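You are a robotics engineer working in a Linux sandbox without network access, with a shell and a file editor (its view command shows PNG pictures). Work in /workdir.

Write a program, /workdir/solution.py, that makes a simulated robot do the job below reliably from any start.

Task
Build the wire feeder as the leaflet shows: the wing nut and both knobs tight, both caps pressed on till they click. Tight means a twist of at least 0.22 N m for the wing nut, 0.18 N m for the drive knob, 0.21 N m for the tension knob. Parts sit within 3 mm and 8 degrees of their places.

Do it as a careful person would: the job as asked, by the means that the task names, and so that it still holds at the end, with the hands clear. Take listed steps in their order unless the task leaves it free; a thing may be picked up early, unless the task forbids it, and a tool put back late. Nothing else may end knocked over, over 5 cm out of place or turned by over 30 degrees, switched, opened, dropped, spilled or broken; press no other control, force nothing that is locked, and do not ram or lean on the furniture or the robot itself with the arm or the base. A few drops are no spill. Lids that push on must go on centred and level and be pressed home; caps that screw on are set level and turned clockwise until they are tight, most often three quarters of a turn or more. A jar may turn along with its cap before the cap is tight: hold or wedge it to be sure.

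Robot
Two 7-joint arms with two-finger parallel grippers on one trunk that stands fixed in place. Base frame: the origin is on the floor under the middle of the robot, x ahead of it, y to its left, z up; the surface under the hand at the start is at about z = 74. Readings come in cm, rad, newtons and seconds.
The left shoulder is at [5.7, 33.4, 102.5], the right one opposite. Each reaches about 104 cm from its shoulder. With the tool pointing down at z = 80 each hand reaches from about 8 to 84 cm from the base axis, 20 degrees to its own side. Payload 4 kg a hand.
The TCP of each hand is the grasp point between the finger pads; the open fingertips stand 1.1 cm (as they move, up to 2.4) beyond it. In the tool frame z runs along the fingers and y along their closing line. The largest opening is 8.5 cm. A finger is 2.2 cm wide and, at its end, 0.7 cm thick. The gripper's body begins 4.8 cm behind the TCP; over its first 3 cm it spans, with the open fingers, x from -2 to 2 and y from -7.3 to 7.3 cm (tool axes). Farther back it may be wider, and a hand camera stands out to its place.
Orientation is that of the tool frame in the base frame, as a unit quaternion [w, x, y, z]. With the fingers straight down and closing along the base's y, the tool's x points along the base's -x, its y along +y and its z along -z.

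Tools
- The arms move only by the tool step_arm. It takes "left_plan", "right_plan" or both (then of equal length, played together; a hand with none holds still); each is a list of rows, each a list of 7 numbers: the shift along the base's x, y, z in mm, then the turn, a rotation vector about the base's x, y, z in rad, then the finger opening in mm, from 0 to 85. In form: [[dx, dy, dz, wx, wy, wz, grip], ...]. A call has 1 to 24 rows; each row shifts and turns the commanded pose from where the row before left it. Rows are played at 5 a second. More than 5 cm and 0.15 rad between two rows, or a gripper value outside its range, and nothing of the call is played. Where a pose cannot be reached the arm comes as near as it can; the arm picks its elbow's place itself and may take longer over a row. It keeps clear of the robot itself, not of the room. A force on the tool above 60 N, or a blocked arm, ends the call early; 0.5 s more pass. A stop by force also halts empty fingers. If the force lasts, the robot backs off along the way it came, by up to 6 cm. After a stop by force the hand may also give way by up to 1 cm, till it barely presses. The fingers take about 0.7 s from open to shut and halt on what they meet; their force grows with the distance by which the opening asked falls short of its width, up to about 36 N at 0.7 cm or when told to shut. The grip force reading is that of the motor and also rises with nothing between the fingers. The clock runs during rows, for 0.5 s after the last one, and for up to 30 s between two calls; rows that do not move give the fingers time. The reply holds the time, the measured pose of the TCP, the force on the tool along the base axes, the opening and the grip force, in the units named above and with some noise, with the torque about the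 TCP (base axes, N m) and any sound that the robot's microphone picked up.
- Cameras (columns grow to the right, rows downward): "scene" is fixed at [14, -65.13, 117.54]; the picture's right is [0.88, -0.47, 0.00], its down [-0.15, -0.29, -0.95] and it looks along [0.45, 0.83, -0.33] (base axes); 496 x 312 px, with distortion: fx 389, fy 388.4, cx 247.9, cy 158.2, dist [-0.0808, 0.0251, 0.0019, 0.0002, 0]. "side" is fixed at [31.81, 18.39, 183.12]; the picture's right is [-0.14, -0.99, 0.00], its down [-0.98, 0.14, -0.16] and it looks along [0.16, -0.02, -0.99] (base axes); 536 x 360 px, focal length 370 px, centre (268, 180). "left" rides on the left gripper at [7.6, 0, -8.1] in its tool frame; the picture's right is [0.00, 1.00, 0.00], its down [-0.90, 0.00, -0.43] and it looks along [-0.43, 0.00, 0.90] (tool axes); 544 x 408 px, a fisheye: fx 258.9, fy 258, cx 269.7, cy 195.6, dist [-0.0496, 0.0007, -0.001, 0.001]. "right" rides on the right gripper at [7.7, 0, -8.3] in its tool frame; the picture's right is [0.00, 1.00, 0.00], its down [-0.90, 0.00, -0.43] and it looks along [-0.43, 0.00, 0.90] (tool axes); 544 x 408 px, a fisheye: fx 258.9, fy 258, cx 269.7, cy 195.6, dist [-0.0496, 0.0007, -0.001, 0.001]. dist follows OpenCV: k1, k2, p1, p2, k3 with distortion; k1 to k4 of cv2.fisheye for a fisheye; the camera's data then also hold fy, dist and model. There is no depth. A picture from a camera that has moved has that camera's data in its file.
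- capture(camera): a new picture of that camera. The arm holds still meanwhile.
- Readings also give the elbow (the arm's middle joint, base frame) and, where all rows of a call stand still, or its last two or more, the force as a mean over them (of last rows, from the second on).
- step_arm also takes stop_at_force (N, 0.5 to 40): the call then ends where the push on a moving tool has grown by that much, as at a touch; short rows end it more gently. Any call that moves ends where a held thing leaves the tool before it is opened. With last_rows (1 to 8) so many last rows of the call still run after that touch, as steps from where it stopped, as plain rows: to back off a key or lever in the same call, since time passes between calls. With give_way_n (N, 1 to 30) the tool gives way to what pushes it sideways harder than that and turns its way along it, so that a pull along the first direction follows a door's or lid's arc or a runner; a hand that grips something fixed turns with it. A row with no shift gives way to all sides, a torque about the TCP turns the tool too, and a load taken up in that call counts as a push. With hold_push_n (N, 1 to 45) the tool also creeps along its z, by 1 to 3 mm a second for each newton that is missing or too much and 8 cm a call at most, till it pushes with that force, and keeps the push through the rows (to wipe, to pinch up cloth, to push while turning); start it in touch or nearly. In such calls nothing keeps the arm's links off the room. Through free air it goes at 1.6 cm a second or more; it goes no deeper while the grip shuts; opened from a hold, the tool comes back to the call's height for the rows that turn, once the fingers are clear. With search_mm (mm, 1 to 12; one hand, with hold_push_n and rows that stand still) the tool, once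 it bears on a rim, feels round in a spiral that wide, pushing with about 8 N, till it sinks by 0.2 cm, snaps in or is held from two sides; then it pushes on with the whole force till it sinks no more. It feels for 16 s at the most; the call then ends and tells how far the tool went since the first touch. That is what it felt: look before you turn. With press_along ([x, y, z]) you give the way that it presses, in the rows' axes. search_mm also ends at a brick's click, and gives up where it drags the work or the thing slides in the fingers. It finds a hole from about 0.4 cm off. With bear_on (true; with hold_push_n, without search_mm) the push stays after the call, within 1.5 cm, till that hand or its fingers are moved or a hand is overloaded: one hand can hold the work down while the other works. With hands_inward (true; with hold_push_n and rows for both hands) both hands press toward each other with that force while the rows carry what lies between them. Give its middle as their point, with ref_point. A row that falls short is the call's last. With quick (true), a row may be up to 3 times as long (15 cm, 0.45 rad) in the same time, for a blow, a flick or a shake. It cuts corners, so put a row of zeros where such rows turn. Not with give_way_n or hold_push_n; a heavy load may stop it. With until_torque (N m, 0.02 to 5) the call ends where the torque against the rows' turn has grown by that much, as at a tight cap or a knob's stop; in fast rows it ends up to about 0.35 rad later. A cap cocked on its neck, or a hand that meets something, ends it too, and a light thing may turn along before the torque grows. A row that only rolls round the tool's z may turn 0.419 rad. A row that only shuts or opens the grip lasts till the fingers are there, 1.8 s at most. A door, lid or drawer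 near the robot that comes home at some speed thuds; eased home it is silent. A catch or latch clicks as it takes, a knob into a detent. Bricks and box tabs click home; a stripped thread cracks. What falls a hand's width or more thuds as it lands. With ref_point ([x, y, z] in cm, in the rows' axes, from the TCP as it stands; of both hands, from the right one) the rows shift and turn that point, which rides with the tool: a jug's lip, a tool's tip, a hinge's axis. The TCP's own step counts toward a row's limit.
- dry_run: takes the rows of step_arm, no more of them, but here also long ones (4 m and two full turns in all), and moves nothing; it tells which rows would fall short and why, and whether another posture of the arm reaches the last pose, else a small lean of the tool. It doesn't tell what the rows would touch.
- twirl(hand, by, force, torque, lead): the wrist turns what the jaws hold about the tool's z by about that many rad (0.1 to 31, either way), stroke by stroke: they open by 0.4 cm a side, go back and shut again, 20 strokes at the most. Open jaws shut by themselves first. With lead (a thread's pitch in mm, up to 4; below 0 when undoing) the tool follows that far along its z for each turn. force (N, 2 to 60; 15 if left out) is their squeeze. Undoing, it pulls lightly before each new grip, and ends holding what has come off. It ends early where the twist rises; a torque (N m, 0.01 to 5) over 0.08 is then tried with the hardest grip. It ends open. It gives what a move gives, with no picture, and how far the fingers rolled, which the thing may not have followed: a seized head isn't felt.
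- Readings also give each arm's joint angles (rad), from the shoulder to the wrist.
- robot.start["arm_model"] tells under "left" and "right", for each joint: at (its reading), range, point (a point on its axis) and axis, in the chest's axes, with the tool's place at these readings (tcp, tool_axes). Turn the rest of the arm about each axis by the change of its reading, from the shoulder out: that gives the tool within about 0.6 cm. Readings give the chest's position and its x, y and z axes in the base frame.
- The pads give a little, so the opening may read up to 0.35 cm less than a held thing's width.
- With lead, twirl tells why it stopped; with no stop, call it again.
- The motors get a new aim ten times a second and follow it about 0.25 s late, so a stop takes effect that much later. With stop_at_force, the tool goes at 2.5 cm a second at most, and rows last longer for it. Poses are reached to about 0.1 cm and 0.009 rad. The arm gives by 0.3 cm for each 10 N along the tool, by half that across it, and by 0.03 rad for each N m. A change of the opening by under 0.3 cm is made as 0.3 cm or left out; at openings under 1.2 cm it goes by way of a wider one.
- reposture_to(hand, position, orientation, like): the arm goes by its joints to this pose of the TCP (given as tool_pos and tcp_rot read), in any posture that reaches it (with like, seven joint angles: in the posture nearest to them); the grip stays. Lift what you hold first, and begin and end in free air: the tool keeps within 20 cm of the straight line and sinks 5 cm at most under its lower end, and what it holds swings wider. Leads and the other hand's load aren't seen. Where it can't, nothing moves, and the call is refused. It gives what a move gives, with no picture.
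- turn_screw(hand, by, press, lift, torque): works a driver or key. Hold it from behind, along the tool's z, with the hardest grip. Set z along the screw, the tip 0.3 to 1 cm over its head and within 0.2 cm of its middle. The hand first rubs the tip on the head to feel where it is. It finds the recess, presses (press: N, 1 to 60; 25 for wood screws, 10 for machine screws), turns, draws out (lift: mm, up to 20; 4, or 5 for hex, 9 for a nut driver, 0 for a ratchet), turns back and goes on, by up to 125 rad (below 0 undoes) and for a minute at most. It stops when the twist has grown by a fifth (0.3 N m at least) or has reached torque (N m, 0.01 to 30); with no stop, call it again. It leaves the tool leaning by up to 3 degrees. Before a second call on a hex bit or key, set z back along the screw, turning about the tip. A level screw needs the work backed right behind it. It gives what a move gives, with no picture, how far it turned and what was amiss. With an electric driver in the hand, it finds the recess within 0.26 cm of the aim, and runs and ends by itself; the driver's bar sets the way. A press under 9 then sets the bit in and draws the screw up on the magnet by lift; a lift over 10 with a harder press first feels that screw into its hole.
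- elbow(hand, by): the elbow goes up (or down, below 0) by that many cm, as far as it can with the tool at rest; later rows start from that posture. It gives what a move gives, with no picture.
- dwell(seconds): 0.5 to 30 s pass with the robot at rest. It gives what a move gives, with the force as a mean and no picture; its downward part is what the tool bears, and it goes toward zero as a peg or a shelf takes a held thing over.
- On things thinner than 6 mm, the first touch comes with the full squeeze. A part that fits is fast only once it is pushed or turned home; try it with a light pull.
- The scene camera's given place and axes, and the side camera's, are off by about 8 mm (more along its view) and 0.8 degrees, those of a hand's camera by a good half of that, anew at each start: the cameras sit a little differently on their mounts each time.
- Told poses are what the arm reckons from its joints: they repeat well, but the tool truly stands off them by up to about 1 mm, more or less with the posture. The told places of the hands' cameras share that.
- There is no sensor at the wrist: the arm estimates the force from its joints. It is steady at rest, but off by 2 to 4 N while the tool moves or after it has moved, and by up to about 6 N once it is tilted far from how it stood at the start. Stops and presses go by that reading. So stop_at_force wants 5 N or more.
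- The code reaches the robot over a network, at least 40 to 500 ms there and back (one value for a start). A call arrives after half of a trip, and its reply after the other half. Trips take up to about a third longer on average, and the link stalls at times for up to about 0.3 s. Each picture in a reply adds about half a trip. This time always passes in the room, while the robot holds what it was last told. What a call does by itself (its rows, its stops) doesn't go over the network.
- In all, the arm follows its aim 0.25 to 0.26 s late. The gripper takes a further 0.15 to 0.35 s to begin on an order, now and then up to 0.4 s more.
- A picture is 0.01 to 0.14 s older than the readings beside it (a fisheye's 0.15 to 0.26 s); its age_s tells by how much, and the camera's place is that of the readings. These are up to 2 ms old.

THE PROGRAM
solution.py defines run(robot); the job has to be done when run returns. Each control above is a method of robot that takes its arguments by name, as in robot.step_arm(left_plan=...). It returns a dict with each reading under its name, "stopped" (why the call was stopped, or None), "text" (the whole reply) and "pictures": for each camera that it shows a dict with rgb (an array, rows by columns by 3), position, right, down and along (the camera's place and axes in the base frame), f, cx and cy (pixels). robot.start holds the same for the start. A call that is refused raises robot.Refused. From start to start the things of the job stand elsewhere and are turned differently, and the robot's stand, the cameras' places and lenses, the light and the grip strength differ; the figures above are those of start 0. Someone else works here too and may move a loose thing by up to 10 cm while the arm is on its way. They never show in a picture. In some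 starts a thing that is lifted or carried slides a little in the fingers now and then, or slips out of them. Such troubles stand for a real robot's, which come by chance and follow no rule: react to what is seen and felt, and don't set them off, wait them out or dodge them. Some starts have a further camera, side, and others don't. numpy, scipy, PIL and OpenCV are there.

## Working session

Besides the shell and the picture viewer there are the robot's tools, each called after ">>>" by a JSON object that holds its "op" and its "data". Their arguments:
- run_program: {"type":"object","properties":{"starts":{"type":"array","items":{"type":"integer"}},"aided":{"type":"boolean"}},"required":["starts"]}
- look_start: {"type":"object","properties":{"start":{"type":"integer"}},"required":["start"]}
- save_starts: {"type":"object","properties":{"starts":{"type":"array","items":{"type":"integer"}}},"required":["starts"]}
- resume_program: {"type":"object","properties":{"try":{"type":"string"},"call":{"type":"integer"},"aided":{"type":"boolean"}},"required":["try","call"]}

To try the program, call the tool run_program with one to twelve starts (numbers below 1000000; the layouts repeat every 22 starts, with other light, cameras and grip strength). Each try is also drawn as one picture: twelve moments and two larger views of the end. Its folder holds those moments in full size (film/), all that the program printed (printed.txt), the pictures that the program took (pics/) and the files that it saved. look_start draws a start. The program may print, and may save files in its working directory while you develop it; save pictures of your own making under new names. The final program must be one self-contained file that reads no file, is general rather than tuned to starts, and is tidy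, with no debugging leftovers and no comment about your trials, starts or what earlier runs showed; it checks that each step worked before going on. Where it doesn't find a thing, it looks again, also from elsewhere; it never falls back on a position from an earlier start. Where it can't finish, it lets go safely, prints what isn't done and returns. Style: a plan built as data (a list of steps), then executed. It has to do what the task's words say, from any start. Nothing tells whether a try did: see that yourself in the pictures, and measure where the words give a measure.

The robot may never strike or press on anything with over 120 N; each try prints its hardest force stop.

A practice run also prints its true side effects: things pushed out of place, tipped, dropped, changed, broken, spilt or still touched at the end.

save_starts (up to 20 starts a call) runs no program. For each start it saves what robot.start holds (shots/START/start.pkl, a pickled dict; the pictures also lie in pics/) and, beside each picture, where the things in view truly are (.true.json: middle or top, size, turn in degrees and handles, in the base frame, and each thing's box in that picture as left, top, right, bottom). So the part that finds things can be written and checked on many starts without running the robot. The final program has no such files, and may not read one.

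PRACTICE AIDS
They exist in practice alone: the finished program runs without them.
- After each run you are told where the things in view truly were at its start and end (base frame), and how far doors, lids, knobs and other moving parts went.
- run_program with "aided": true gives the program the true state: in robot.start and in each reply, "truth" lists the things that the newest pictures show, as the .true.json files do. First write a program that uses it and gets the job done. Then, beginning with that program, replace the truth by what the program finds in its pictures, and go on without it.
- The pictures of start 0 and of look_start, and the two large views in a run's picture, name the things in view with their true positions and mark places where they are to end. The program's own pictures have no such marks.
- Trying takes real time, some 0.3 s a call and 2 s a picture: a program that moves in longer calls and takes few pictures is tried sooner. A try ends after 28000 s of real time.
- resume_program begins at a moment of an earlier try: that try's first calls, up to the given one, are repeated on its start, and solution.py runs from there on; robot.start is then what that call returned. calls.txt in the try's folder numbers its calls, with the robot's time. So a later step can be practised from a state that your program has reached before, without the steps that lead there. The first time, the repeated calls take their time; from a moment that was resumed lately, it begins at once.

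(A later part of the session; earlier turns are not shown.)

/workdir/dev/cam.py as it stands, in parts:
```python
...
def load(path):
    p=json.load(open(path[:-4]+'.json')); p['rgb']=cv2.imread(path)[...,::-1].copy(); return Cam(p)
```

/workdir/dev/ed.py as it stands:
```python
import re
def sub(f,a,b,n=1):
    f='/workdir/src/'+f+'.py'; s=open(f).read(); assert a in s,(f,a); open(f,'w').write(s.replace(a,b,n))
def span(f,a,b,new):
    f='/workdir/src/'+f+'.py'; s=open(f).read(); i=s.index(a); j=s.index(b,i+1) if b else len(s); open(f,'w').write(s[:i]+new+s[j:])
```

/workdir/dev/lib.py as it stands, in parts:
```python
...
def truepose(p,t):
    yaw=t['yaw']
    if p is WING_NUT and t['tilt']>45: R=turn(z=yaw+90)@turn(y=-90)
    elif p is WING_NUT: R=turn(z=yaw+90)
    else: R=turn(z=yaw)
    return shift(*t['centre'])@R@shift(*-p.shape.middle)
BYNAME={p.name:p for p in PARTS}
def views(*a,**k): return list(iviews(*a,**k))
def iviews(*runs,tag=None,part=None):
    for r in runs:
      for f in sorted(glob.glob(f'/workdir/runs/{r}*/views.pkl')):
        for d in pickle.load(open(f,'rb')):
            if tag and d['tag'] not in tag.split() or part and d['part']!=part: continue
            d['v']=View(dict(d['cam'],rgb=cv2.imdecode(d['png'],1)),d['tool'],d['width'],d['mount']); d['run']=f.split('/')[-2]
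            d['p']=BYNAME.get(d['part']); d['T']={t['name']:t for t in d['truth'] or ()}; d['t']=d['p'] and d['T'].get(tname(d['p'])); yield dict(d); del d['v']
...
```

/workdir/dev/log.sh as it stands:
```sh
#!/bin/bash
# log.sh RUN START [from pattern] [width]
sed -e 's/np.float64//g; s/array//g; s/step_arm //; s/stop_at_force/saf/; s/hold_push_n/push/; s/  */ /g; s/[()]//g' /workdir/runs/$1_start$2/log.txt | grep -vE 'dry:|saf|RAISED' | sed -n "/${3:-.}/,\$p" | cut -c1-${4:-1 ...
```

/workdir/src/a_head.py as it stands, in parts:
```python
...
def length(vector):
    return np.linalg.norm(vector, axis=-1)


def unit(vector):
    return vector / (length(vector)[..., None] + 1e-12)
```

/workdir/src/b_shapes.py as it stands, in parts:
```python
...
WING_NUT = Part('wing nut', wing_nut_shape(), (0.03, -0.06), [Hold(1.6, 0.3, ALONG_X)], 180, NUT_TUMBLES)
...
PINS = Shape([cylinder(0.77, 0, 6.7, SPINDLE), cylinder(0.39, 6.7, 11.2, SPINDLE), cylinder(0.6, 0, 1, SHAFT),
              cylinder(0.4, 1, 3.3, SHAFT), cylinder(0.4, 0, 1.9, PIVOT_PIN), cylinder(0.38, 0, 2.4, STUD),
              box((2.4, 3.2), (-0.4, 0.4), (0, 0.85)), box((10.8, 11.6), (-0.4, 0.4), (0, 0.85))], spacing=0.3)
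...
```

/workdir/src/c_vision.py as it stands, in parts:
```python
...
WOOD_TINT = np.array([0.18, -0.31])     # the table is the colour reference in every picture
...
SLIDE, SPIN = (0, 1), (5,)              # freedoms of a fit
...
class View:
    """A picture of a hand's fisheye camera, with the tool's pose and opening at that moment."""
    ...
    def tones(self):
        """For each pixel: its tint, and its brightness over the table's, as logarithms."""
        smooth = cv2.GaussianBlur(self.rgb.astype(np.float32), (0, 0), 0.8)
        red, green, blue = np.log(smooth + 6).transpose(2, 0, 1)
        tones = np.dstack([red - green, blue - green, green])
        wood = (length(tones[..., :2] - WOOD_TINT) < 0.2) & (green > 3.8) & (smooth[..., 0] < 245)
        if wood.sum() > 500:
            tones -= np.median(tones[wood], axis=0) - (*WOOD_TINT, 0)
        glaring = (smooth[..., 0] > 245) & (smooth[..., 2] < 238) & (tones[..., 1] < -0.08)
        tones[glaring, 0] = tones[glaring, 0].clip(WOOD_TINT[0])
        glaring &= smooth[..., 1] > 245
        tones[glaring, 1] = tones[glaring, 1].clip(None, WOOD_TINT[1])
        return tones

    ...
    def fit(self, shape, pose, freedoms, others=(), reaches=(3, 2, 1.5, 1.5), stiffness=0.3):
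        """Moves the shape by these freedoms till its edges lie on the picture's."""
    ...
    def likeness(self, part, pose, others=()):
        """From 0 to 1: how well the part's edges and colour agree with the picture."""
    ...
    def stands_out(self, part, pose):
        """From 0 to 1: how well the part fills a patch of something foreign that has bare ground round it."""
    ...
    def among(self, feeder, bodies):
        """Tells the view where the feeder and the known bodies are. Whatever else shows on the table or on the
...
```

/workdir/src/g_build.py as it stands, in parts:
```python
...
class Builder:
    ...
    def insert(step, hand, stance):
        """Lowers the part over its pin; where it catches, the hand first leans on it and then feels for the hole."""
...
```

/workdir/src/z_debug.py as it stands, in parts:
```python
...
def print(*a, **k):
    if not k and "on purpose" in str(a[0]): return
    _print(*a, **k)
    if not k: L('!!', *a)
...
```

```bash
cd /workdir; dev/log.sh 057 607 . 200 | grep -vE "creep|twist|push|until_torque" | cut -c1-190 | head -150
```

```text
 107.3 #54 sight 12 views 19s missing [] 
 107.3 #54 survey 21.3s [57.07 -1.07 78.78] -90.01924727648145 missing []
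 107.3 #55 BRAKE DISC plan 0.1s left final cost 6.7 [ 71.18 28.93 76.62 165. -28. ] [ 56.74 7. 81.4 119.98 -28. ] 
 134.6 #58 locate 0s True 0.63 [71.91 28.8 74.5 ] 0 -0 TRUE [71.7, 28.8, 74.5] yaw 97.0 tilt 0
 142.8 #64 held 0.74 [0.02, 0.06, 0.01], [71.92, 28.74, 74.5 ], -0.0 TRUE [71.7, 28.8, 74.5] yaw 96.0 tilt 0
 142.8 #64 take True w 4.32
 152.1 #69 held 0.79 [ 0.13, -0.04, 0.07], [57.15, 6.36, 91.17], -45.1 TRUE [57.0, 6.6, 91.2] yaw 46.0 tilt 1
 153.1 #70 aim plate [ 0.08 -0.05 0. 0.03] [ 56.77 7.08 81.48 120.12 -28.06] at [-0. 0.02 11.58 0.37 -0.16] part [57.15 6.4 90.86]
 162.3 #72 inserted [-0. -0.02 0.03 0.07 -0.27]
 165.5 #75 on_pin 0.58 [57.09, 6.38, 79.33], -90 [-0.02 -0.02 0. -0.07] TRUE [57.0, 6.5, 79.3] yaw 46.0 tilt 0
 165.5 #76 SPOOL plan 0.4s left final cost 0.8 [ 38.45 27.35 80.99 135. 0. ] [ 57.1 6.39 86.77 119.96 0. ] 
 175.3 #80 locate 0s True 0.68 [38.5 27.31 76.9 ] 0 -0 TRUE [38.4, 27.4, 76.9] yaw -2.0 tilt 0
 182.1 #85 held 0.84 [0.02, 0. , 0. ], [38.51, 27.3 , 76.9 ], 0.0 TRUE [38.4, 27.4, 76.9] yaw -1.0 tilt 0
 182.1 #85 take True w 3.31
 189.5 #89 held 0.84 [ 0.02, -0.01, 0. ], [57.16, 6.4 , 93.58], -15.0 TRUE [57.1, 6.5, 93.6] yaw -16.0 tilt 0
 190.5 #90 aim plate [-0.04 -0. 0. -0.14] [ 57.11 6.34 86.73 120. -0.11] at [-0.06 0.03 10.56 0.15 -0.11] part [57.01 6.41 93.24]
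 199.1 #92 inserted [-0.02 0.01 0.02 0.15 0.21]
 202.1 #95 on_pin 0.77 [57.08, 6.43, 82.73], -90 [-0.01 0.04 0. 0.01] TRUE [57.0, 6.6, 82.7] yaw -16.0 tilt 0
 209.2 #98 SPOOL WASHER plan 0.5s right final cost 2.3 [ 69.14 -2.53 76.47 -150. 0. ] [ 57.08 6.41 88.05 -135.11 0. ] 
 217.5 #102 locate 0s True 0.8 [69.2 -2.52 74.5 ] 0 -0 TRUE [69.1, -2.5, 74.5] yaw -171.0 tilt 0
 224.3 #107 held 0.8 [0.09, 0.09, 0. ], [69.32, -2.56, 74.5 ], -0.0 TRUE [69.1, -2.5, 74.5] yaw -170.0 tilt 0
 224.3 #107 take True w 3.56
 231.9 #111 held 0.68 [-0.04, -0.03, 0. ], [57.05, 6.4 , 91.25], 14.9 TRUE [56.9, 6.4, 91.3] yaw -155.0 tilt 1
 232.9 #112 aim plate [0.05 0.12 0. 0.14] [ 57.03 6.49 88.14 -135.17 -0.02] at [ 0.01 0.02 4.82 -0.16 0.15] part [57.13 6.55 90.9 ]
 236.9 #113 inserted [ 0.03 0.09 0. -0.16 0.15]
 240.3 #116 on_pin 0.59 [57.07, 6.45, 85.98], -90 [-0.03 -0.02 0. 0.02] TRUE [57.0, 6.6, 86.1] yaw -155.0 tilt 0
 249.0 #120 BRAKE SPRING plan 0.7s left final cost 4.2 [ 48.83 19.8 76.95 135. 0. ] [ 57.09 6.46 89.53 149.97 0. ] 
 253.3 #122 locate 0s True 0.69 [48.76 19.82 75. ] 0 -0 TRUE [48.6, 20.0, 75.0] yaw -17.0 tilt 0
 262.1 #128 !! the fingers did not find the brake spring
 322.8 #159 sight 12 views 25s missing [] 
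 322.8 #159 survey 27.0s [57.04 -1. 78.78] -90.1163647781402 missing []
 322.8 #159 found brake spring 1 False [40.57, 16.97, 75. ], 0 TRUE [40.5, 17.1, 75.0] yaw -38.0 tilt 0
 356.6 #162 BRAKE SPRING plan 0.7s left final cost 4.3 [ 40.57 16.97 76.95 180. 0. ] [ 57.05 6.5 89.53 134.88 0. ] 
 361.9 #164 locate 0s True 0.7 [40.65 17.05 75. ] 0 -0 TRUE [40.5, 17.1, 75.0] yaw -38.0 tilt 0
 368.3 #169 held 0.6 [0. , 0.08, 0. ], [40.66, 16.97, 75. ], -0.0 TRUE [40.5, 17.1, 75.0] yaw -37.0 tilt 0
 368.3 #169 take True w 1.72
 370.9 #171 {} [43.9, 14.99, 83.3] F [-2.3, 0.7, -0.2] Tz -0.03 w 0.0 STOP stopped in row 5 left hand: the held thing left the tool; the commanded pose is now the measured one
 370.9 #171 MOVE FAILED [ 57.12 6.54 95.38 135. -0.11] at [ 43.9 14.99 83.3 171.28 -0.23]
 370.9 #171 !! the brake spring slipped out of the fingers
 488.9 #228 sight 20 views 45s missing [] 
 488.9 #228 survey 48.6s [57.01 -1. 78.78] -89.90772776264524 missing []
 488.9 #228 found brake spring 2 False [41.8 , 16.13, 75. ], 0 TRUE [41.7, 16.3, 75.0] yaw -40.0 tilt 0
 525.6 #231 BRAKE SPRING plan 0.7s left final cost 4.3 [41.8 16.13 76.95 90. 0. ] [57. 6.5 89.53 90.09 0. ] 
 530.1 #233 locate 1s True 0.68 [41.77 16.17 75. ] 0 -0 TRUE [41.7, 16.3, 75.0] yaw -40.0 tilt 0
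 536.9 #238 held 0.65 [ 0.11, -0.02, 0. ], [41.79, 16.05, 75. ], 0.0 TRUE [41.8, 16.3, 75.0] yaw -40.0 tilt 0
 536.9 #238 take True w 1.79
 543.0 #242 held 0.48 [ 0.01, 0. , -0. ], [57.08, 6.54, 91.72], -0.1 TRUE [57.1, 6.8, 91.7] yaw -40.0 tilt 1
 544.9 #244 aim plate [ 0.06 -0.03 0. -0.18] [57.08 6.63 89.46 90.08 -0.16] at [-0.01 0.05 3.8 0. -0.16] part [57.08 6.51 91.38]
 548.7 #245 inserted [ 0.03 -0.04 0.01 0. 0.16]
 551.7 #248 on_pin 0.65 [57.04, 6.46, 87.63], -90 [-0.01 -0.03 0. -0.04] TRUE [57.1, 6.7, 87.6] yaw -40.0 tilt 0
 551.7 #249 WING NUT plan 0.1s left stage cost 11.2 [ 64.68 17.66 76.61 201.67 20. ] [ 62.64 19.16 76.32 135. -57. ] 
 556.7 #251 locate 1s True 0.59 [64.01 17.49 74.8 ] 90 -158 TRUE [64.0, 17.6, 74.8] yaw 112.0 tilt 90
 564.7 #256 take True w 3.6
 578.7 #263 WING NUT plan 0.0s left final cost 5.2 [ 63.63 18.17 76.75 225. 0. ] [ 57.04 6.47 92.08 179.98 0. ] 
 585.0 #266 locate 1s True 0.66 [63.7 18.23 75. ] 0 135 TRUE [63.6, 18.2, 75.0] yaw 45.0 tilt 0
 592.0 #271 held 0.67 [0. , 0.17, 0. ], [63.82, 18.11, 75. ], 135.1 TRUE [63.7, 18.2, 75.1] yaw 45.0 tilt 0
 592.0 #271 take True w 1.68
 598.1 #275 held 0.31 [ 0.11, -0.04, -0. ], [57.18, 6.51, 91.71], 91.3 TRUE [57.0, 6.6, 91.7] yaw 1.0 tilt 0
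 599.1 #276 aim plate [ 0.07 -0.06 0. 0.01] [ 57. 6.51 92.04 178.74 0.24] at [ 0.04 0.02 1.02 -0.11 -0.01] part [57.16 6.43 91.35]
 600.8 #277 inserted [ 0.05 0.01 0.02 -0.11 -0.12]
 604.2 #279 turnings ['left', 0, np.int6430, np.int64250, 'right', 0, np.int64-250, np.int64-30]
 606.5 #281 on_pin 0.51 [57.08, 6.43, 90.35], -90 [-0.01 -0.01 0. -0.09] TRUE [57.0, 6.5, 90.4] yaw -1.0 tilt 0
 861.8 #461 tightened 6.47 TRUE [57.0, 6.5, 89.6] yaw -103.0 tilt 0
 861.8 #462 on_pin 0.49 [57.09, 6.39, 89.45], -12 [-0. -0.04 0. -0.12] TRUE [57.0, 6.5, 89.6] yaw -103.0 tilt 0
 869.6 #465 INLET GUIDE plan 0.1s right final cost 0.9 [ 54.54 -18.87 77.45 -112.47 0. ] [ 57.07 -3.89 82.23 -270.12 0. ] 
 874.3 #467 locate 0s True 0.48 [ 54.24 -19.62 75.3 ] 0 67 TRUE [54.2, -19.6, 75.3] yaw 66.0 tilt 0
 880.5 #472 held 0.0 None TRUE [54.2, -19.6, 75.3] yaw 67.0 tilt 0
 880.5 #472 take True w 1.6
 889.6 #477 held 0.2 None TRUE [57.0, -3.1, 81.6] yaw -90.0 tilt 0
 889.6 #477 !! the inlet guide has shifted in the fingers
 972.4 #520 sight 12 views 44s missing [] 
 972.4 #520 survey 45.6s [57.06 -1.02 78.78] -90.1868249810692 missing []
 972.4 #520 found inlet guide 1 False [46.49, 0.39, 75.3 ], 0 TRUE [46.3, 0.5, 75.3] yaw 90.0 tilt 0
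 972.4 #521 INLET GUIDE plan 0.0s right final cost 5.2 [ 46.48 1.09 77.45 -89.19 0. ] [ 57.05 -3.82 82.23 -270.19 0. ] 
1007.9 #524 locate 1s True 0.6 [46.39 0.5 75.3 ] 0 91 TRUE [46.3, 0.5, 75.3] yaw 90.0 tilt 0
1014.7 #529 held 0.42 [0. , 0.03, 0. ], [46.42, 0.5 , 75.3 ], 90.6 TRUE [46.4, 0.5, 75.3] yaw 91.0 tilt 0
1014.7 #529 take True w 1.6
1024.3 #534 held 0.3 [ 0.07, -0.1 , 0. ], [57.16, -3.23, 81.61], -90.5 TRUE [57.0, -3.1, 81.6] yaw -90.0 tilt 1
1026.2 #536 aim plate [ 0.05 -0.06 0. 0.15] [ 57.1 -3.89 82.2 -270.04 0. ] at [-0.02 -0.03 1.23 0.04 0.08] part [57.1 -3.21 81.31]
1031.1 #540 inserted [-0.02 -0.02 0.01 0.04 0.08]
1035.3 #544 on_pin 0.49 [57.08, -3.15, 79.98], -90 [ 0. 0. 0. -0.] TRUE [57.0, -3.1, 80.1] yaw -90.0 tilt 0
1035.3 #545 OUTLET GUIDE plan 0.0s right final cost 0.8 [ 42.99 -10.01 77.45 -108.37 0. ] [ 57.06 -12.25 82.23 -270.12 0. ] 
1042.0 #548 locate 0s True 0.46 [43.29 -9.18 75.3 ] 0 71 TRUE [43.3, -9.2, 75.3] yaw 72.0 tilt 0
1049.4 #554 held 0.57 [0.01, 0. , 0. ], [43.29, -9.17, 75.3 ], 70.9 TRUE [43.2, -9.2, 75.3] yaw 71.0 tilt 0
1049.4 #554 take True w 1.6
1058.0 #559 held 0.57 [-0.01, -0.13, 0. ], [ 57.26, -13.25, 81.62], -90.2 TRUE [57.2, -13.1, 81.6] yaw -90.0 tilt 0
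1060.7 #562 aim plate [ 0.06 -0.09 0. -0.38] [ 57.06 -12.31 82.26 -270.5 -0.16] at [-0. 0.04 1.21 -0.07 -0.08] part [ 57.04 -13.19 81.29]
1062.2 #563 inserted [ 0.01 0.06 -0.02 -0.07 0.08]
1066.0 #566 on_pin 0.62 [ 57.03, -13.25, 80.28], -90 [-0.03 -0.06 0. 0.07] TRUE [57.0, -13.1, 80.1] yaw -90.0 tilt 0
1066.0 #567 SHAFT SPACER plan 0.4s right final cost 5.9 [ 73.78 -9.49 76.58 -135. 0. ] [ 55.52 -8.11 81.36 -120.27 0. ] 
1073.4 #570 locate 0s True 0.76 [74.03 -9.36 74.5 ] 0 -0 TRUE [73.8, -9.4, 74.5] yaw -3.0 tilt 0
1080.4 #576 held 0.78 [-0.11, 0.06, -0. ], [74. , -9.48, 74.5 ], 0.0 TRUE [73.8, -9.4, 74.5] yaw -3.0 tilt 0
1080.4 #576 take True w 2.16
1086.7 #580 held 0.48 [-0.06, 0.01, 0. ], [55.56, -8.13, 83.34], 14.6 TRUE [55.5, -8.1, 83.3] yaw 12.0 tilt 0
1087.7 #581 aim plate [0.02 0.06 0. 0.32] [ 55.61 -7.93 81.41 -119.77 -0.11] at [-0.04 0.08 3.7 0.03 0.16] part [55.53 -8. 82.98]
1091.1 #582 inserted [-0.04 0.05 0.02 -0.13 0.16]
1094.5 #585 on_pin 0.46 [55.52, -8.01, 79.33], -90 [-0.02 0.07 0. -0.05] TRUE [55.4, -8.0, 79.3] yaw 12.0 tilt 0
1094.5 #586 DRIVE ROLL plan 0.4s right final cost 0.2 [ 58.29 -25.96 76.53 -161.8 0. ] [ 55.53 -8.05 82.31 -105.14 0. ] 
1098.2 #588 locate 0s True 0.65 [ 58.34 -26. 74.6 ] 0 32 TRUE [58.2, -26.0, 74.6] yaw -149.0 tilt 0
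1098.2 #588 take False w 4.36
1098.2 #589 DRIVE ROLL plan 0.2s right final cost 7.3 [ 58.1 -26.01 76.69 1.85 10. ] [ 55.66 -7.84 82.46 -120.14 10. ] 
1105.4 #592 locate 0s True 0.54 [ 58.12 -26. 74.6 ] 0 30 TRUE [58.2, -26.0, 74.6] yaw -149.0 tilt 0
1113.6 #599 held 0.63 [-0.03, 0.01, 0. ], [ 58.15, -25.99, 74.6 ], 31.7 TRUE [58.2, -25.9, 74.6] yaw -148.0 tilt 0
1113.6 #599 take True w 2.96
1121.5 #603 held 0.0 None TRUE [55.5, -8.0, 83.0] yaw 90.0 tilt 1
1121.5 #603 !! the drive roll has shifted in the fingers
1200.1 #644 sight 12 views 14s missing [] 
1200.1 #644 survey 16.3s [57.12 -1.04 78.78] -90.17976633930611 missing []
1200.1 #644 found drive roll 1 False [ 43.66, -11.94, 74.6 ], 0 TRUE [43.7, -11.9, 74.6] yaw 0.0 tilt 0
1200.1 #645 DRIVE ROLL plan 0.4s right final cost 0.1 [ 43.66 -11.94 76.53 -181.92 0. ] [ 55.55 -8.04 82.31 -90.18 0. ] 
1220.4 #647 locate 0s True 0.69 [ 43.85 -11.99 74.6 ] 0 -1 TRUE [43.7, -11.9, 74.6] yaw 0.0 tilt 0
1226.9 #652 held 0.64 [-0.03, 0.08, 0. ], [ 43.81, -12.07, 74.6 ], 1.1 TRUE [43.7, -12.0, 74.6] yaw 0.0 tilt 0
1226.9 #652 take True w 3.0
1233.2 #656 held 0.02 None TRUE [55.5, -8.2, 83.4] yaw 89.0 tilt 1
1233.2 #656 !! the drive roll has shifted in the fingers
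1365.5 #722 sight 20 views 19s missing [] 
1365.5 #722 survey 23.1s [57.03 -1.02 78.78] -90.02784535741769 missing []
1365.5 #722 found drive roll 1 False [ 53.9 , -19.48, 74.6 ], 0 TRUE [53.7, -19.6, 74.6] yaw 104.0 tilt 0
1365.5 #723 DRIVE ROLL plan 0.4s right final cost 0.6 [ 53.9 -19.48 76.53 -255.86 0. ] [ 55.48 -8.02 82.31 -90.03 0. ] 
1396.7 #727 locate 0s True 0.7 [ 53.82 -19.69 74.6 ] 0 15 TRUE [53.7, -19.6, 74.6] yaw 104.0 tilt 0
1405.3 #734 held 0.74 [ 0.09, -0. , 0. ], [ 53.84, -19.77, 74.6 ], 14.1 TRUE [53.7, -19.6, 74.6] yaw 104.0 tilt 0
1405.3 #734 take True w 3.0
1414.4 #739 held 0.01 None TRUE [55.5, -8.2, 83.4] yaw -93.0 tilt 0
1414.4 #739 !! the drive roll has shifted in the fingers
1661.4 #859 sight 40 views 26s missing [] 
1661.4 #859 survey 31.9s [57.05 -1.02 78.78] -90.00943067633106 missing []
1661.4 #859 found drive roll 1 False [43.71, -9.45, 74.6 ], 0 TRUE [43.7, -9.4, 74.6] yaw 162.0 tilt 0
1661.4 #860 DRIVE ROLL plan 0.4s right final cost 0.1 [ 43.71 -9.45 76.53 -125.74 0. ] [ 55.5 -8.02 82.31 -105.01 0. ] 
1694.2 #862 !! the drive roll is not where it was
1920.1 #968 sight 40 views 81s missing [] 
1920.1 #968 survey 86.7s [57.06 -1.03 78.78] -89.99478892635811 missing []
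1920.1 #968 found drive roll 2 False [43.7 , -9.49, 74.6 ], 0 TRUE [43.7, -9.4, 74.6] yaw 162.0 tilt 0
1920.1 #969 DRIVE ROLL plan 0.4s right final cost 0.2 [ 43.7 -9.49 76.53 -186.15 0. ] [ 55.51 -8.03 82.31 -74.99 0. ] 
1954.0 #971 !! the drive roll is not where it was
2179.2 #1077 sight 40 views 71s missing [] WRONG 'drive roll', [56.85, 12.02, 80.28], 90, 'TRUE [43.7, -9.4, 74.6] yaw 162.0 tilt 0'
2179.2 #1077 survey 76.5s [57.06 -1.02 78.78] -90.06678195965128 missing []
2179.2 #1077 found drive roll 3 False [56.85, 12.02, 80.28], 90 TRUE [43.7, -9.4, 74.6] yaw 162.0 tilt 0
2220.0 #1082 DRIVE ROLL plan 1.5s left stage ROUGH drive roll cost 9.5 [ 56.86 12.92 82.02 89.64 -10. ] [ 57.1 18.9 77.23 90. -10. ] 
2226.3 #1085 !! the drive roll is not where it was
2455.5 #1196 sight 40 views 79s missing [] WRONG 'drive roll', [ 49.47, -55.55, 75.58], 60, 'TRUE [43.7, -9.4, 74.6] yaw 162.0 tilt 0'
2455.5 #1196 survey 85.1s [57.06 -1.02 78.78] -90.03462029092654 missing []
2455.5 #1196 found drive roll 4 False [ 49.47, -55.55, 75.58], 60 TRUE [43.7, -9.4, 74.6] yaw 162.0 tilt 0
2455.5 #1197 DRIVE ROLL plan 1.1s right stage ROUGH drive roll cost 0.0 [ 49.47 -55.53 77.22 -179.79 0. ] [ 51.5 -41.99 77.23 -165. 0. ] 
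2489.6 #1199 !! the drive roll is not where it was
2723.3 #1311 sight 40 views 79s missing [] WRONG 'drive roll', [ 64.5 , -44.06, 75.48], 90, 'TRUE [43.7, -9.4, 74.6] yaw 162.0 tilt 0'
2723.3 #1311 survey 84.9s [57.03 -1.02 78.78] -89.98433726133976 missing []
2723.3 #1311 found drive roll 5 False [ 64.5 , -44.06, 75.48], 90 TRUE [43.7, -9.4, 74.6] yaw 162.0 tilt 0
2723.3 #1312 DRIVE ROLL plan 0.3s right stage cost 7.5 [ 64.04 -44.09 77.3 4.13 20. ] [ 65.05 -41.17 76.35 -210. -57. ] 
2764.3 #1315 !! the drive roll is not where it was
2997.0 #1426 sight 40 views 84s missing [] WRONG 'drive roll', [ 57.72, -12.13, 79.4 ], 0, 'TRUE [43.7, -9.4, 74.6] yaw 162.0 tilt 0'
```

```bash
cd /workdir; cat dev/lib.py; cat > dev/t_wb.py <<'EOF'
import sys; sys.path.insert(0, '/workdir/dev')
import pickle, numpy as np, cv2
exec(''.join(open(f'/workdir/src/{f}.py').read() for f in ('a_head','b_shapes','c_vision','d_bench')))
np.set_printoptions(precision=2, suppress=True, linewidth=200)
V = pickle.load(open('runs/057_start607/views.pkl', 'rb'))
def view(d): return View(dict(d['cam'], rgb=cv2.imdecode(d['png'], 1)), d['tool'], d['width'], d['mount'])
ims = []
for d in V:
    if d['n'] in (472, 477, 599, 603, 656, 862, 971, 588) or d['n'] < 60:
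        v = view(d)
        smooth = cv2.GaussianBlur(v.rgb.astype(np.float32), (0, 0), 0.8)
        r, g, b = np.log(smooth + 6).transpose(2, 0, 1); t = np.dstack([r - g, b - g, g])
        wood = (length(t[..., :2] - WOOD_TINT) < 0.2) & (g > 3.8) & (smooth[..., 0] < 245)
        print(d['n'], d['side'], d['tag'], wood.sum(), np.median(t[wood], 0))
        if d['n'] in (472, 477, 599, 603, 862, 971): ims.append(v.rgb[..., ::-1])
cv2.imwrite('dev/o.png', np.vstack([np.hstack(ims[:3]), np.hstack(ims[3:6])]))
EOF
python3 dev/t_wb.py
```

```text
import sys,pickle,glob,time,json
for f in sorted(glob.glob('/workdir/src/[a-y]_*.py')): exec(compile(open(f).read(),f,'exec'))
np.set_printoptions(precision=2,suppress=True,linewidth=170)
STARTS=(1,2,3,6,7,9,11,13,17,18)
def toolpose(r,s):
    T=shift(*r[s+'_tool_pos']); q=r[s+'_tcp_rot']; T[:3,:3]=Rotation.from_quat([*q[1:],q[0]]).as_matrix(); return T
def mkview(d,mount=np.zeros(6)): return View(d['pic'],toolpose(d['read'],d['side']),d['read'][d['side']+'_width'],mount)
def data(i): return pickle.load(open(f'/workdir/data/data{i}.pkl','rb'))
def tname(p): return 'small wire spool' if p.name=='spool' else p.name
def sheet(ims,w,f='/workdir/pics/sheet.png'):
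    ims=list(ims); ims+=[ims[0]*0]*(-len(ims)%w)
    cv2.imwrite(f,np.vstack([np.hstack(ims[i:i+w]) for i in range(0,len(ims),w)]))
def crop(v,X,half,n=160,pix=(),text=''):
    u=v.project(X); k=n/(2*half*v.scale(np.array(X)))
    M=np.array([[k,0,n/2-k*u[0]],[0,k,n/2-k*u[1]]])
    im=cv2.warpAffine(np.ascontiguousarray(v.rgb[...,::-1]),M,(n,n),flags=cv2.INTER_CUBIC)
    for P,col in zip(pix,((255,0,255),(0,255,255),(255,255,0))):
        for p in P: cv2.circle(im,tuple(np.round((M@[*p,1])*4).astype(int)),2,col,-1,cv2.LINE_AA,2)
    cv2.putText(im,text,(2,11),0,.38,(0,0,0),3); cv2.putText(im,text,(2,11),0,.38,(255,255,255),1)
    return im
def truepose(p,t):
    yaw=t['yaw']
    if p is WING_NUT and t['tilt']>45: R=turn(z=yaw+90)@turn(y=-90)
    elif p is WING_NUT: R=turn(z=yaw+90)
    else: R=turn(z=yaw)
    return shift(*t['centre'])@R@shift(*-p.shape.middle)
BYNAME={p.name:p for p in PARTS}
def views(*a,**k): return list(iviews(*a,**k))
def iviews(*runs,tag=None,part=None):
    for r in runs:
      for f in sorted(glob.glob(f'/workdir/runs/{r}*/views.pkl')):
        for d in pickle.load(open(f,'rb')):
            if tag and d['tag'] not in tag.split() or part and d['part']!=part: continue
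            d['v']=View(dict(d['cam'],rgb=cv2.imdecode(d['png'],1)),d['tool'],d['width'],d['mount']); d['run']=f.split('/')[-2]
            d['p']=BYNAME.get(d['part']); d['T']={t['name']:t for t in d['truth'] or ()}; d['t']=d['p'] and d['T'].get(tname(d['p'])); yield dict(d); del d['v']
OFF=np.array([.03,.1,0])

def middle_of(p,P): return p.middle(P)
def fake_hands():
    class R: start=data(1)[0]['read']|{'text':'','stopped':None}
    return [Hand(R,s) for s in('left','right')]
def mapimg(B):
    im=np.dstack([np.clip(128+B.gap*12,0,255)*(B.gap>0)+(B.gap<=0)*30]*3).astype(np.uint8)
    for sh,P in B.bodies():
        for s in sh.solids: cv2.polylines(im,[cv2.convexHull(B.cell_of(carried(P,s)))],True,(0,0,255))
    return np.ascontiguousarray(im[::-1,::-1][40:,40:-30])
def load_bench(d):
    B=Bench(); B.bare,B.gap,B.front,B.feeder=d['bare'],d['gap'].astype(np.float32),d['front'],d['feeder']
    B.loose={BYNAME[k]:v for k,v in d['loose'].items()}; B.fitted={BYNAME[k]:v for k,v in d['fitted'].items()}; return B
STEP={s.part.name:s for s in PLAN}
4 left tour 25531 [ 0.22 -0.37  5.17]
6 left tour 43975 [ 0.22 -0.37  5.19]
8 left tour 58521 [ 0.22 -0.38  5.15]
10 left tour 33410 [ 0.22 -0.39  5.19]
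14 left tour 30449 [ 0.22 -0.36  5.21]
16 left tour 62058 [ 0.22 -0.37  5.22]
21 right tour 85693 [ 0.3  -0.42  5.1 ]
23 right tour 56609 [ 0.22 -0.25  5.06]
25 right tour 87817 [ 0.28 -0.37  5.04]
27 right tour 82726 [ 0.27 -0.35  5.03]
30 right tour 112190 [ 0.29 -0.39  5.01]
32 right tour 106496 [ 0.26 -0.33  5.01]
35 right tour 70760 [ 0.22 -0.26  5.03]
37 right tour 73576 [ 0.2  -0.23  4.75]
39 right tour 75330 [ 0.2  -0.22  5.13]
41 right tour 89316 [ 0.28 -0.38  5.1 ]
48 left tour 62565 [ 0.22 -0.37  5.15]
50 left tour 81858 [ 0.22 -0.38  5.13]
52 left tour 68412 [ 0.21 -0.35  5.05]
54 left tour 66137 [ 0.22 -0.37  5.15]
58 left locate 80942 [ 0.22 -0.37  5.17]
472 right take 71060 [ 0.18 -0.2   4.92]
477 right aim 85076 [ 0.18 -0.22  5.05]
588 right locate 67363 [ 0.25 -0.3   4.62]
599 right take 109678 [ 0.3  -0.42  5.09]
603 right aim 78297 [ 0.16 -0.19  5.02]
656 right aim 86894 [ 0.19 -0.21  5.06]
862 right locate 84419 [ 0.22 -0.24  4.96]
971 right locate 91362 [ 0.22 -0.25  5.03]
```

View /workdir/dev/o.png

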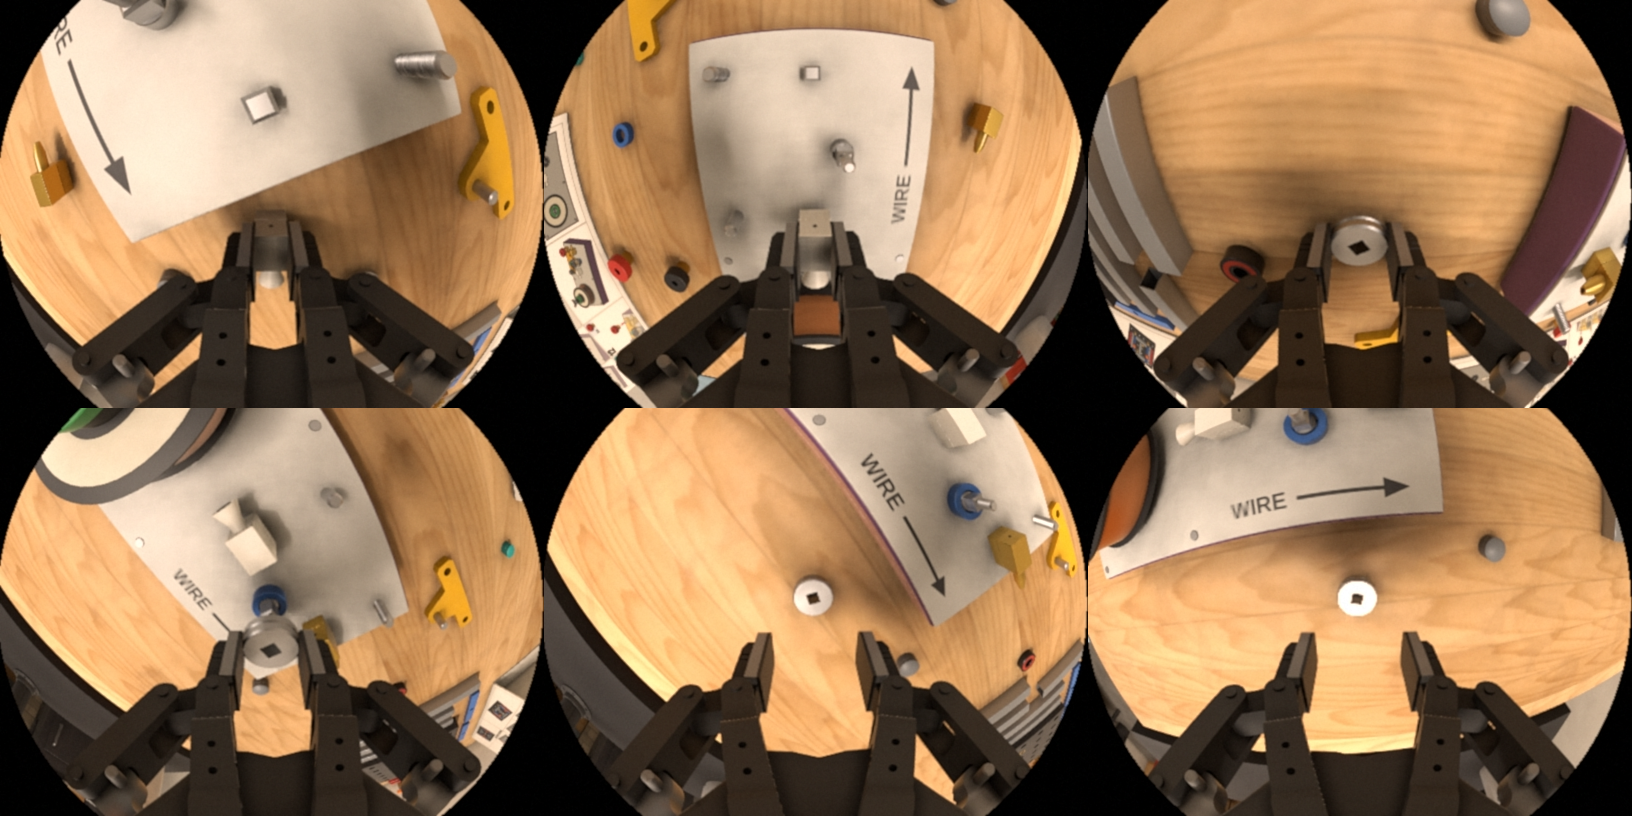

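```bash
cd /workdir; cat > dev/t_wb2.py <<'EOF'
exec(open('dev/lib.py').read())
def raw(rgb):
    smooth = cv2.GaussianBlur(rgb.astype(np.float32), (0, 0), 0.8)
    r, g, b = np.log(smooth + 6).transpose(2, 0, 1); return np.dstack([r - g, b - g, g]), smooth
rows = []
for f in sorted(glob.glob('runs/0*_start*/pics/000_left.png') + glob.glob('runs/0*_start*/pics/000_right.png') + glob.glob('shots/*/pics/*_left.png') + glob.glob('shots/*/pics/*_right.png')):
    key = (f.split('/')[1].split('start')[-1], f.split('_')[-1])
    if key in [r[0] for r in rows]: continue
    t, s = raw(cv2.imread(f)[..., ::-1])
    ok = (t[..., 2] > 3.8) & (s[..., 0] < 245)
    H = cv2.GaussianBlur(np.histogram2d(*t[ok][:, :2].T, bins=(np.arange(-.3, .8, .01), np.arange(-1, .3, .01)))[0], (0, 0), 3)
    pk = np.argwhere((H == cv2.dilate(H, np.ones((9, 9)))) & (H > 0.15 * H.max())); T = pk * .01 + (-.295, -.995)
    wood = T[(T @ WOOD_TINT).argmax()]
    palm = np.median(t[365:400, 240:300].reshape(-1, 3), 0)
    rows.append((key, wood, palm, np.median(t[ok & (length(t[..., :2] - wood) < 0.1)][:, 2])))
W = np.array([r[1] for r in rows]); P = np.array([r[2] for r in rows]); print(len(W))
for name, X in (('wood', W), ('palm', P), ('diff', W - P[:, :2])): print(name, *np.percentile(X, (0, 1, 5, 50, 95, 99, 100), axis=0))
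print('warmth', np.sort(W @ unit(WOOD_TINT))[[0, 1, 2, 3, -8, -7, -6, -5, -4, -3, -2, -1]])
for i in np.argsort(W @ WOOD_TINT)[[0, 1, 2, 3, -8, -7, -6, -5, -4, -3, -2, -1]]: print(rows[i])
EOF
python3 dev/t_wb2.py
```

```text
312
wood [ 0.04 -0.46] [ 0.09 -0.41] [ 0.12 -0.38] [ 0.18 -0.31] [ 0.23 -0.24] [ 0.25 -0.22] [ 0.6  -0.06]
palm [-0.08 -0.3   3.02] [-0.05 -0.19  3.09] [-0.03 -0.16  3.25] [ 0.05 -0.09  3.52] [ 0.12 -0.    4.95] [0.15 0.03 5.35] [0.25 0.12 5.43]
diff [-0.03 -0.35] [ 0.06 -0.28] [ 0.08 -0.27] [ 0.12 -0.23] [ 0.16 -0.18] [ 0.17 -0.15] [0.55 0.03]
warmth [0.07 0.22 0.23 0.24 0.45 0.45 0.46 0.46 0.47 0.5  0.54 0.71]
(('500', 'left.png'), array([ 0.04, -0.06]), array([ 0.06, -0.1 ,  3.74], dtype=float32), np.float32(4.9459567))
(('484', 'left.png'), array([ 0.07, -0.21]), array([-0.08,  0.04,  3.68], dtype=float32), np.float32(5.292266))
(('613', 'left.png'), array([ 0.08, -0.22]), array([-0.04, -0.03,  3.43], dtype=float32), np.float32(5.123608))
(('478', 'right.png'), array([ 0.18, -0.16]), array([0.04, 0.12, 3.31], dtype=float32), np.float32(5.107825))
(('445', 'left.png'), array([ 0.24, -0.39]), array([ 0.11, -0.15,  3.26], dtype=float32), np.float32(5.1598635))
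(('500', 'right.png'), array([ 0.26, -0.38]), array([ 0.13, -0.14,  3.61], dtype=float32), np.float32(5.122253))
(('489', 'right.png'), array([ 0.23, -0.41]), array([ 0.07, -0.15,  4.98], dtype=float32), np.float32(5.0968704))
(('121', 'left.png'), array([ 0.25, -0.4 ]), array([ 0.12, -0.14,  3.74], dtype=float32), np.float32(5.205982))
(('247', 'right.png'), array([ 0.23, -0.42]), array([ 0.11, -0.18,  3.79], dtype=float32), np.float32(5.2217026))
(('121', 'right.png'), array([ 0.29, -0.41]), array([ 0.18, -0.16,  3.54], dtype=float32), np.float32(5.0022426))
(('607', 'right.png'), array([ 0.3 , -0.44]), array([ 0.25, -0.3 ,  3.44], dtype=float32), np.float32(5.092619))
(('444', 'left.png'), array([ 0.6 , -0.46]), array([ 0.06, -0.11,  3.71], dtype=float32), np.float32(4.725404))
```

```bash
cd /workdir; cat > dev/t_wb3.py <<'EOF'
exec(open('dev/lib.py').read())
def raw(rgb):
    smooth = cv2.GaussianBlur(rgb.astype(np.float32), (0, 0), 0.8)[::3, ::3]
    r, g, b = np.log(smooth + 6).transpose(2, 0, 1); return np.dstack([r - g, b - g, g])[(g > 3.8) & (smooth[..., 0] < 245)]
def est(t, k, n, rad=0.2):
    ref = np.r_[k * WOOD_TINT, 0]
    for _ in range(n):
        w = length(t[:, :2] - ref[:2]) < rad
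        if w.sum() < 50: return np.full(3, 9.)
        ref = np.median(t[w], 0)
    return ref
M = {'old': (1, 1), '1.25x2': (1.25, 2), '1.25x3': (1.25, 3), '1.35x3': (1.35, 3), '1.45x3': (1.45, 3)}
res = {}
for f in sorted(glob.glob('runs/05[47]*/views.pkl') + glob.glob('runs/035_start121/views.pkl')):
    V = pickle.load(open(f, 'rb'))
    for side in ('left', 'right'):
        T = [raw(cv2.imdecode(d['png'], 1)) for d in [d for d in V if d['side'] == side][:70:2]]
        true = np.median([est(t, 1.25, 3)[:2] for t in T], 0)
        for warm in (None, 0.18, 0.22, 0.5, 0.55, 0.6):
            d = np.r_[(warm - true @ unit(WOOD_TINT)) * unit(WOOD_TINT), 0] if warm else np.zeros(3)
            for m, a in M.items(): res.setdefault((warm, m), []).extend(length(est(t + d, *a)[:2] - d[:2] - true) for t in T)
for k, e in res.items(): e = np.array(e); print(k, len(e), np.percentile(e, (50, 90, 99, 100)).round(3), (e > 0.06).sum())
EOF
time python3 dev/t_wb3.py
```

```text
(None, 'old') 681 [0.01 0.04 0.17 0.3 ] 30
(None, '1.25x2') 681 [0.01 0.02 0.04 0.05] 0
(None, '1.25x3') 681 [0.01 0.02 0.04 0.05] 0
(None, '1.35x3') 681 [0.01 0.02 0.04 0.05] 0
(None, '1.45x3') 681 [0.01 0.02 0.04 0.05] 0
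(0.18, 'old') 681 [0.03 0.04 0.05 0.06] 0
(0.18, '1.25x2') 681 [0.01 0.02 0.08 0.33] 8
(0.18, '1.25x3') 681 [0.01 0.02 0.04 0.35] 5
(0.18, '1.35x3') 681 [ 0.01  0.03 12.77 12.79] 51
(0.18, '1.45x3') 681 [ 0.02 12.77 12.79 12.79] 271
(0.22, 'old') 681 [0.01 0.03 0.04 0.05] 0
(0.22, '1.25x2') 681 [0.01 0.02 0.04 0.08] 1
(0.22, '1.25x3') 681 [0.01 0.02 0.04 0.05] 0
(0.22, '1.35x3') 681 [0.01 0.02 0.04 0.35] 4
(0.22, '1.45x3') 681 [ 0.01  0.03 12.78 12.8 ] 40
(0.5, 'old') 681 [0.03 0.1  0.26 0.31] 124
(0.5, '1.25x2') 681 [0.01 0.02 0.04 0.06] 0
(0.5, '1.25x3') 681 [0.01 0.02 0.04 0.06] 0
(0.5, '1.35x3') 681 [0.01 0.02 0.04 0.05] 0
(0.5, '1.45x3') 681 [0.01 0.02 0.04 0.05] 0
(0.55, 'old') 681 [0.23 0.3  0.32 0.37] 557
(0.55, '1.25x2') 681 [0.01 0.03 0.04 0.25] 4
(0.55, '1.25x3') 681 [0.01 0.02 0.04 0.33] 3
(0.55, '1.35x3') 681 [0.01 0.02 0.04 0.07] 1
(0.55, '1.45x3') 681 [0.01 0.02 0.04 0.05] 0
(0.6, 'old') 681 [0.31 0.34 0.36 0.38] 681
(0.6, '1.25x2') 681 [0.01 0.24 0.34 0.35] 92
(0.6, '1.25x3') 681 [0.01 0.29 0.34 0.35] 81
(0.6, '1.35x3') 681 [0.01 0.03 0.29 0.34] 11
(0.6, '1.45x3') 681 [0.01 0.02 0.04 0.1 ] 1
real	0m52.338s
user	0m51.773s
sys	0m0.409s
```

```bash
cd /workdir; python3 - <<'EOF'
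s=open('dev/t_wb3.py').read()
s=s.replace("M = {","""def est2(t, q, rad, wide=0.4):
    near = t[length(t[:, :2] - WOOD_TINT) < wide]
    if len(near) < 50: return np.full(3, 9.)
    warmth = near[:, :2] @ WOOD_TINT
    ref = np.median(near[warmth >= np.quantile(warmth, q)], 0)
    return np.median(near[length(near[:, :2] - ref[:2]) < rad], 0)
M = {'q.6': (.6, .15), 'q.7': (.7, .15), 'q.7/.2': (.7, .2), 'q.8': (.8, .2)}
N = {""").replace("length(est(t + d","length(est2(t + d").replace("(None, 0.18, 0.22, 0.5, 0.55, 0.6)","(None, 0.12, 0.2, 0.55, 0.62)")
open('dev/t_wb4.py','w').write(s)
EOF
time python3 dev/t_wb4.py
```

```text
(None, 'q.6') 681 [0.01 0.02 0.04 0.05] 0
(None, 'q.7') 681 [0.01 0.02 0.04 0.36] 2
(None, 'q.7/.2') 681 [0.01 0.02 0.04 0.36] 2
(None, 'q.8') 681 [0.01 0.02 0.04 0.37] 4
(0.12, 'q.6') 681 [0.01 0.03 0.42 0.47] 19
(0.12, 'q.7') 681 [0.01 0.03 0.44 0.47] 32
(0.12, 'q.7/.2') 681 [0.01 0.03 0.44 0.47] 32
(0.12, 'q.8') 681 [0.01 0.03 0.44 0.47] 55
(0.2, 'q.6') 681 [0.01 0.03 0.42 0.46] 17
(0.2, 'q.7') 681 [0.01 0.03 0.42 0.47] 26
(0.2, 'q.7/.2') 681 [0.01 0.03 0.42 0.47] 25
(0.2, 'q.8') 681 [0.01 0.03 0.44 0.47] 48
(0.55, 'q.6') 681 [0.01 0.02 0.04 0.32] 2
(0.55, 'q.7') 681 [0.01 0.02 0.04 0.05] 0
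(0.55, 'q.7/.2') 681 [0.01 0.02 0.04 0.05] 0
(0.55, 'q.8') 681 [0.01 0.02 0.04 0.05] 0
(0.62, 'q.6') 681 [0.01 0.02 0.04 0.32] 2
(0.62, 'q.7') 681 [0.01 0.02 0.04 0.05] 0
(0.62, 'q.7/.2') 681 [0.01 0.02 0.04 0.05] 0
(0.62, 'q.8') 681 [0.01 0.02 0.04 0.05] 0
real	0m34.625s
user	0m34.437s
sys	0m0.291s
```

```bash
cd /workdir; cp src/c_vision.py dev/c_vision_old.py; python3 - <<'EOF'
exec(open('dev/ed.py').read())
span('c_vision', "        wood = (length(tones[..., :2] - WOOD_TINT) < 0.2)", "        glaring = (smooth", """        lit = tones[(green > 3.8) & (smooth[..., 0] < 245)][::5]
        table = np.r_[1.3 * WOOD_TINT, 5]       # sought from the warm side, as a warm cast makes grey look like wood
        for _ in range(3):
            wood = lit[length(lit[:, :2] - table[:2]) < 0.2]
            table = np.median(wood, axis=0) if len(wood) > 100 else table
        tones -= table - (*WOOD_TINT, 0)
        tones[smooth.min(2) > 245, :2] = 0
""")
EOF
sed -n '/def tones/,/return tones/p' src/c_vision.py
cat > dev/t_reg.py <<'EOF'
exec(open('dev/lib.py').read())
New = View
g = dict(globals()); exec(open('dev/c_vision_old.py').read(), g); Old = g['View']
rows = []
for d in iviews(*sys.argv[1:], tag='locate take aim on_pin'):
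    p, t = d['p'], d['t']
    if not t or (t['tilt'] > 5 and p is not WING_NUT) or 5 < t['tilt'] < 85: continue
    out = []
    for C in (Old, New):
        v = C(dict(d['cam'], rgb=d['v'].rgb), d['tool'], d['width'], d['mount'])
        if C is Old: pose = v.fit(p.shape, truepose(p, t), SLIDE, reaches=(6, 3, 2))
        s = v.likeness(p, pose)
        if d['tag'] == 'locate':
            bodies = [(PINS, d['feeder'])] + [(BYNAME[k].shape, d['feeder'] @ x) for k, x in d['fitted'].items()]
            s *= v.among(d['feeder'], bodies).stands_out(p, pose)
        out.append(s)
    rows.append((d['run'], d['n'], d['side'], d['tag'], p.name, *np.round(out, 2)))
S = np.array([r[-2:] for r in rows]); print(len(S), S.mean(0), np.percentile(S, (0, 1, 5), axis=0).T)
o = np.argsort(S[:, 1] - S[:, 0])
for i in [*o[:8], *o[-14:]]: print(*rows[i])
print('lowest')
for i in np.argsort(S[:, 1])[:14]: print(*rows[i])
EOF
time python3 dev/t_reg.py 057 054 048 035_start121
```

```text
    def tones(self):
        """For each pixel: its tint, and its brightness over the table's, as logarithms."""
        smooth = cv2.GaussianBlur(self.rgb.astype(np.float32), (0, 0), 0.8)
        red, green, blue = np.log(smooth + 6).transpose(2, 0, 1)
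        tones = np.dstack([red - green, blue - green, green])
        lit = tones[(green > 3.8) & (smooth[..., 0] < 245)][::5]
        table = np.r_[1.3 * WOOD_TINT, 5]       # sought from the warm side, as a warm cast makes grey look like wood
        for _ in range(3):
            wood = lit[length(lit[:, :2] - table[:2]) < 0.2]
            table = np.median(wood, axis=0) if len(wood) > 100 else table
        tones -= table - (*WOOD_TINT, 0)
        tones[smooth.min(2) > 245, :2] = 0
        glaring = (smooth[..., 0] > 245) & (smooth[..., 2] < 238) & (tones[..., 1] < -0.08)
        tones[glaring, 0] = tones[glaring, 0].clip(WOOD_TINT[0])
        glaring &= smooth[..., 1] > 245
        tones[glaring, 1] = tones[glaring, 1].clip(None, WOOD_TINT[1])
        return tones
1639 [0.69 0.69] [[0.   0.23 0.46]
 [0.   0.31 0.47]]
054_start247 102 left locate spool washer 0.66 0.55
054_start247 99 left locate spool washer 0.69 0.62
054_start247 146 left locate spool washer 0.79 0.73
035_start121 164 right locate wing nut 0.61 0.58
054_start253 78 left locate spool 0.74 0.71
054_start243 679 right locate tension knob 0.72 0.7
035_start121 506 right on_pin wing nut 0.45 0.44
035_start121 157 left on_pin brake spring 0.62 0.61
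057_start607 529 right take inlet guide 0.44 0.56
057_start607 80 left locate spool 0.68 0.81
057_start607 585 right on_pin shaft spacer 0.46 0.62
035_start121 79 left locate spool 0.63 0.8
054_start247 467 right on_pin drive roll 0.24 0.42
057_start607 580 right aim shaft spacer 0.48 0.66
057_start607 534 right aim inlet guide 0.3 0.58
057_start607 477 right aim inlet guide 0.2 0.58
057_start607 472 right take inlet guide 0.0 0.51
057_start607 971 right locate drive roll 0.14 0.68
057_start607 739 right aim drive roll 0.01 0.64
057_start607 656 right aim drive roll 0.02 0.65
057_start607 603 right aim drive roll 0.0 0.66
057_start607 862 right locate drive roll 0.0 0.71
lowest
057_start607 1199 right locate drive roll 0.0 0.0
057_start607 1546 right locate drive roll 0.0 0.0
057_start607 1429 right locate drive roll 0.0 0.0
057_start607 1315 right locate drive roll 0.0 0.0
054_start250 198 left locate wing nut 0.11 0.11
054_start244 604 left take pressure arm 0.12 0.12
054_start250 161 left locate wing nut 0.16 0.16
054_start244 346 left on_pin wing nut 0.2 0.2
048_start237 440 right take drive knob 0.22 0.22
048_start238 470 right aim drive roll 0.25 0.25
035_start121 181 right locate wing nut 0.22 0.27
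048_start236 361 right aim inlet guide 0.29 0.29
054_start244 166 left aim wing nut 0.29 0.29
048_start237 451 right take drive knob 0.3 0.3
real	2m17.905s
user	2m17.009s
sys	0m1.051s
```

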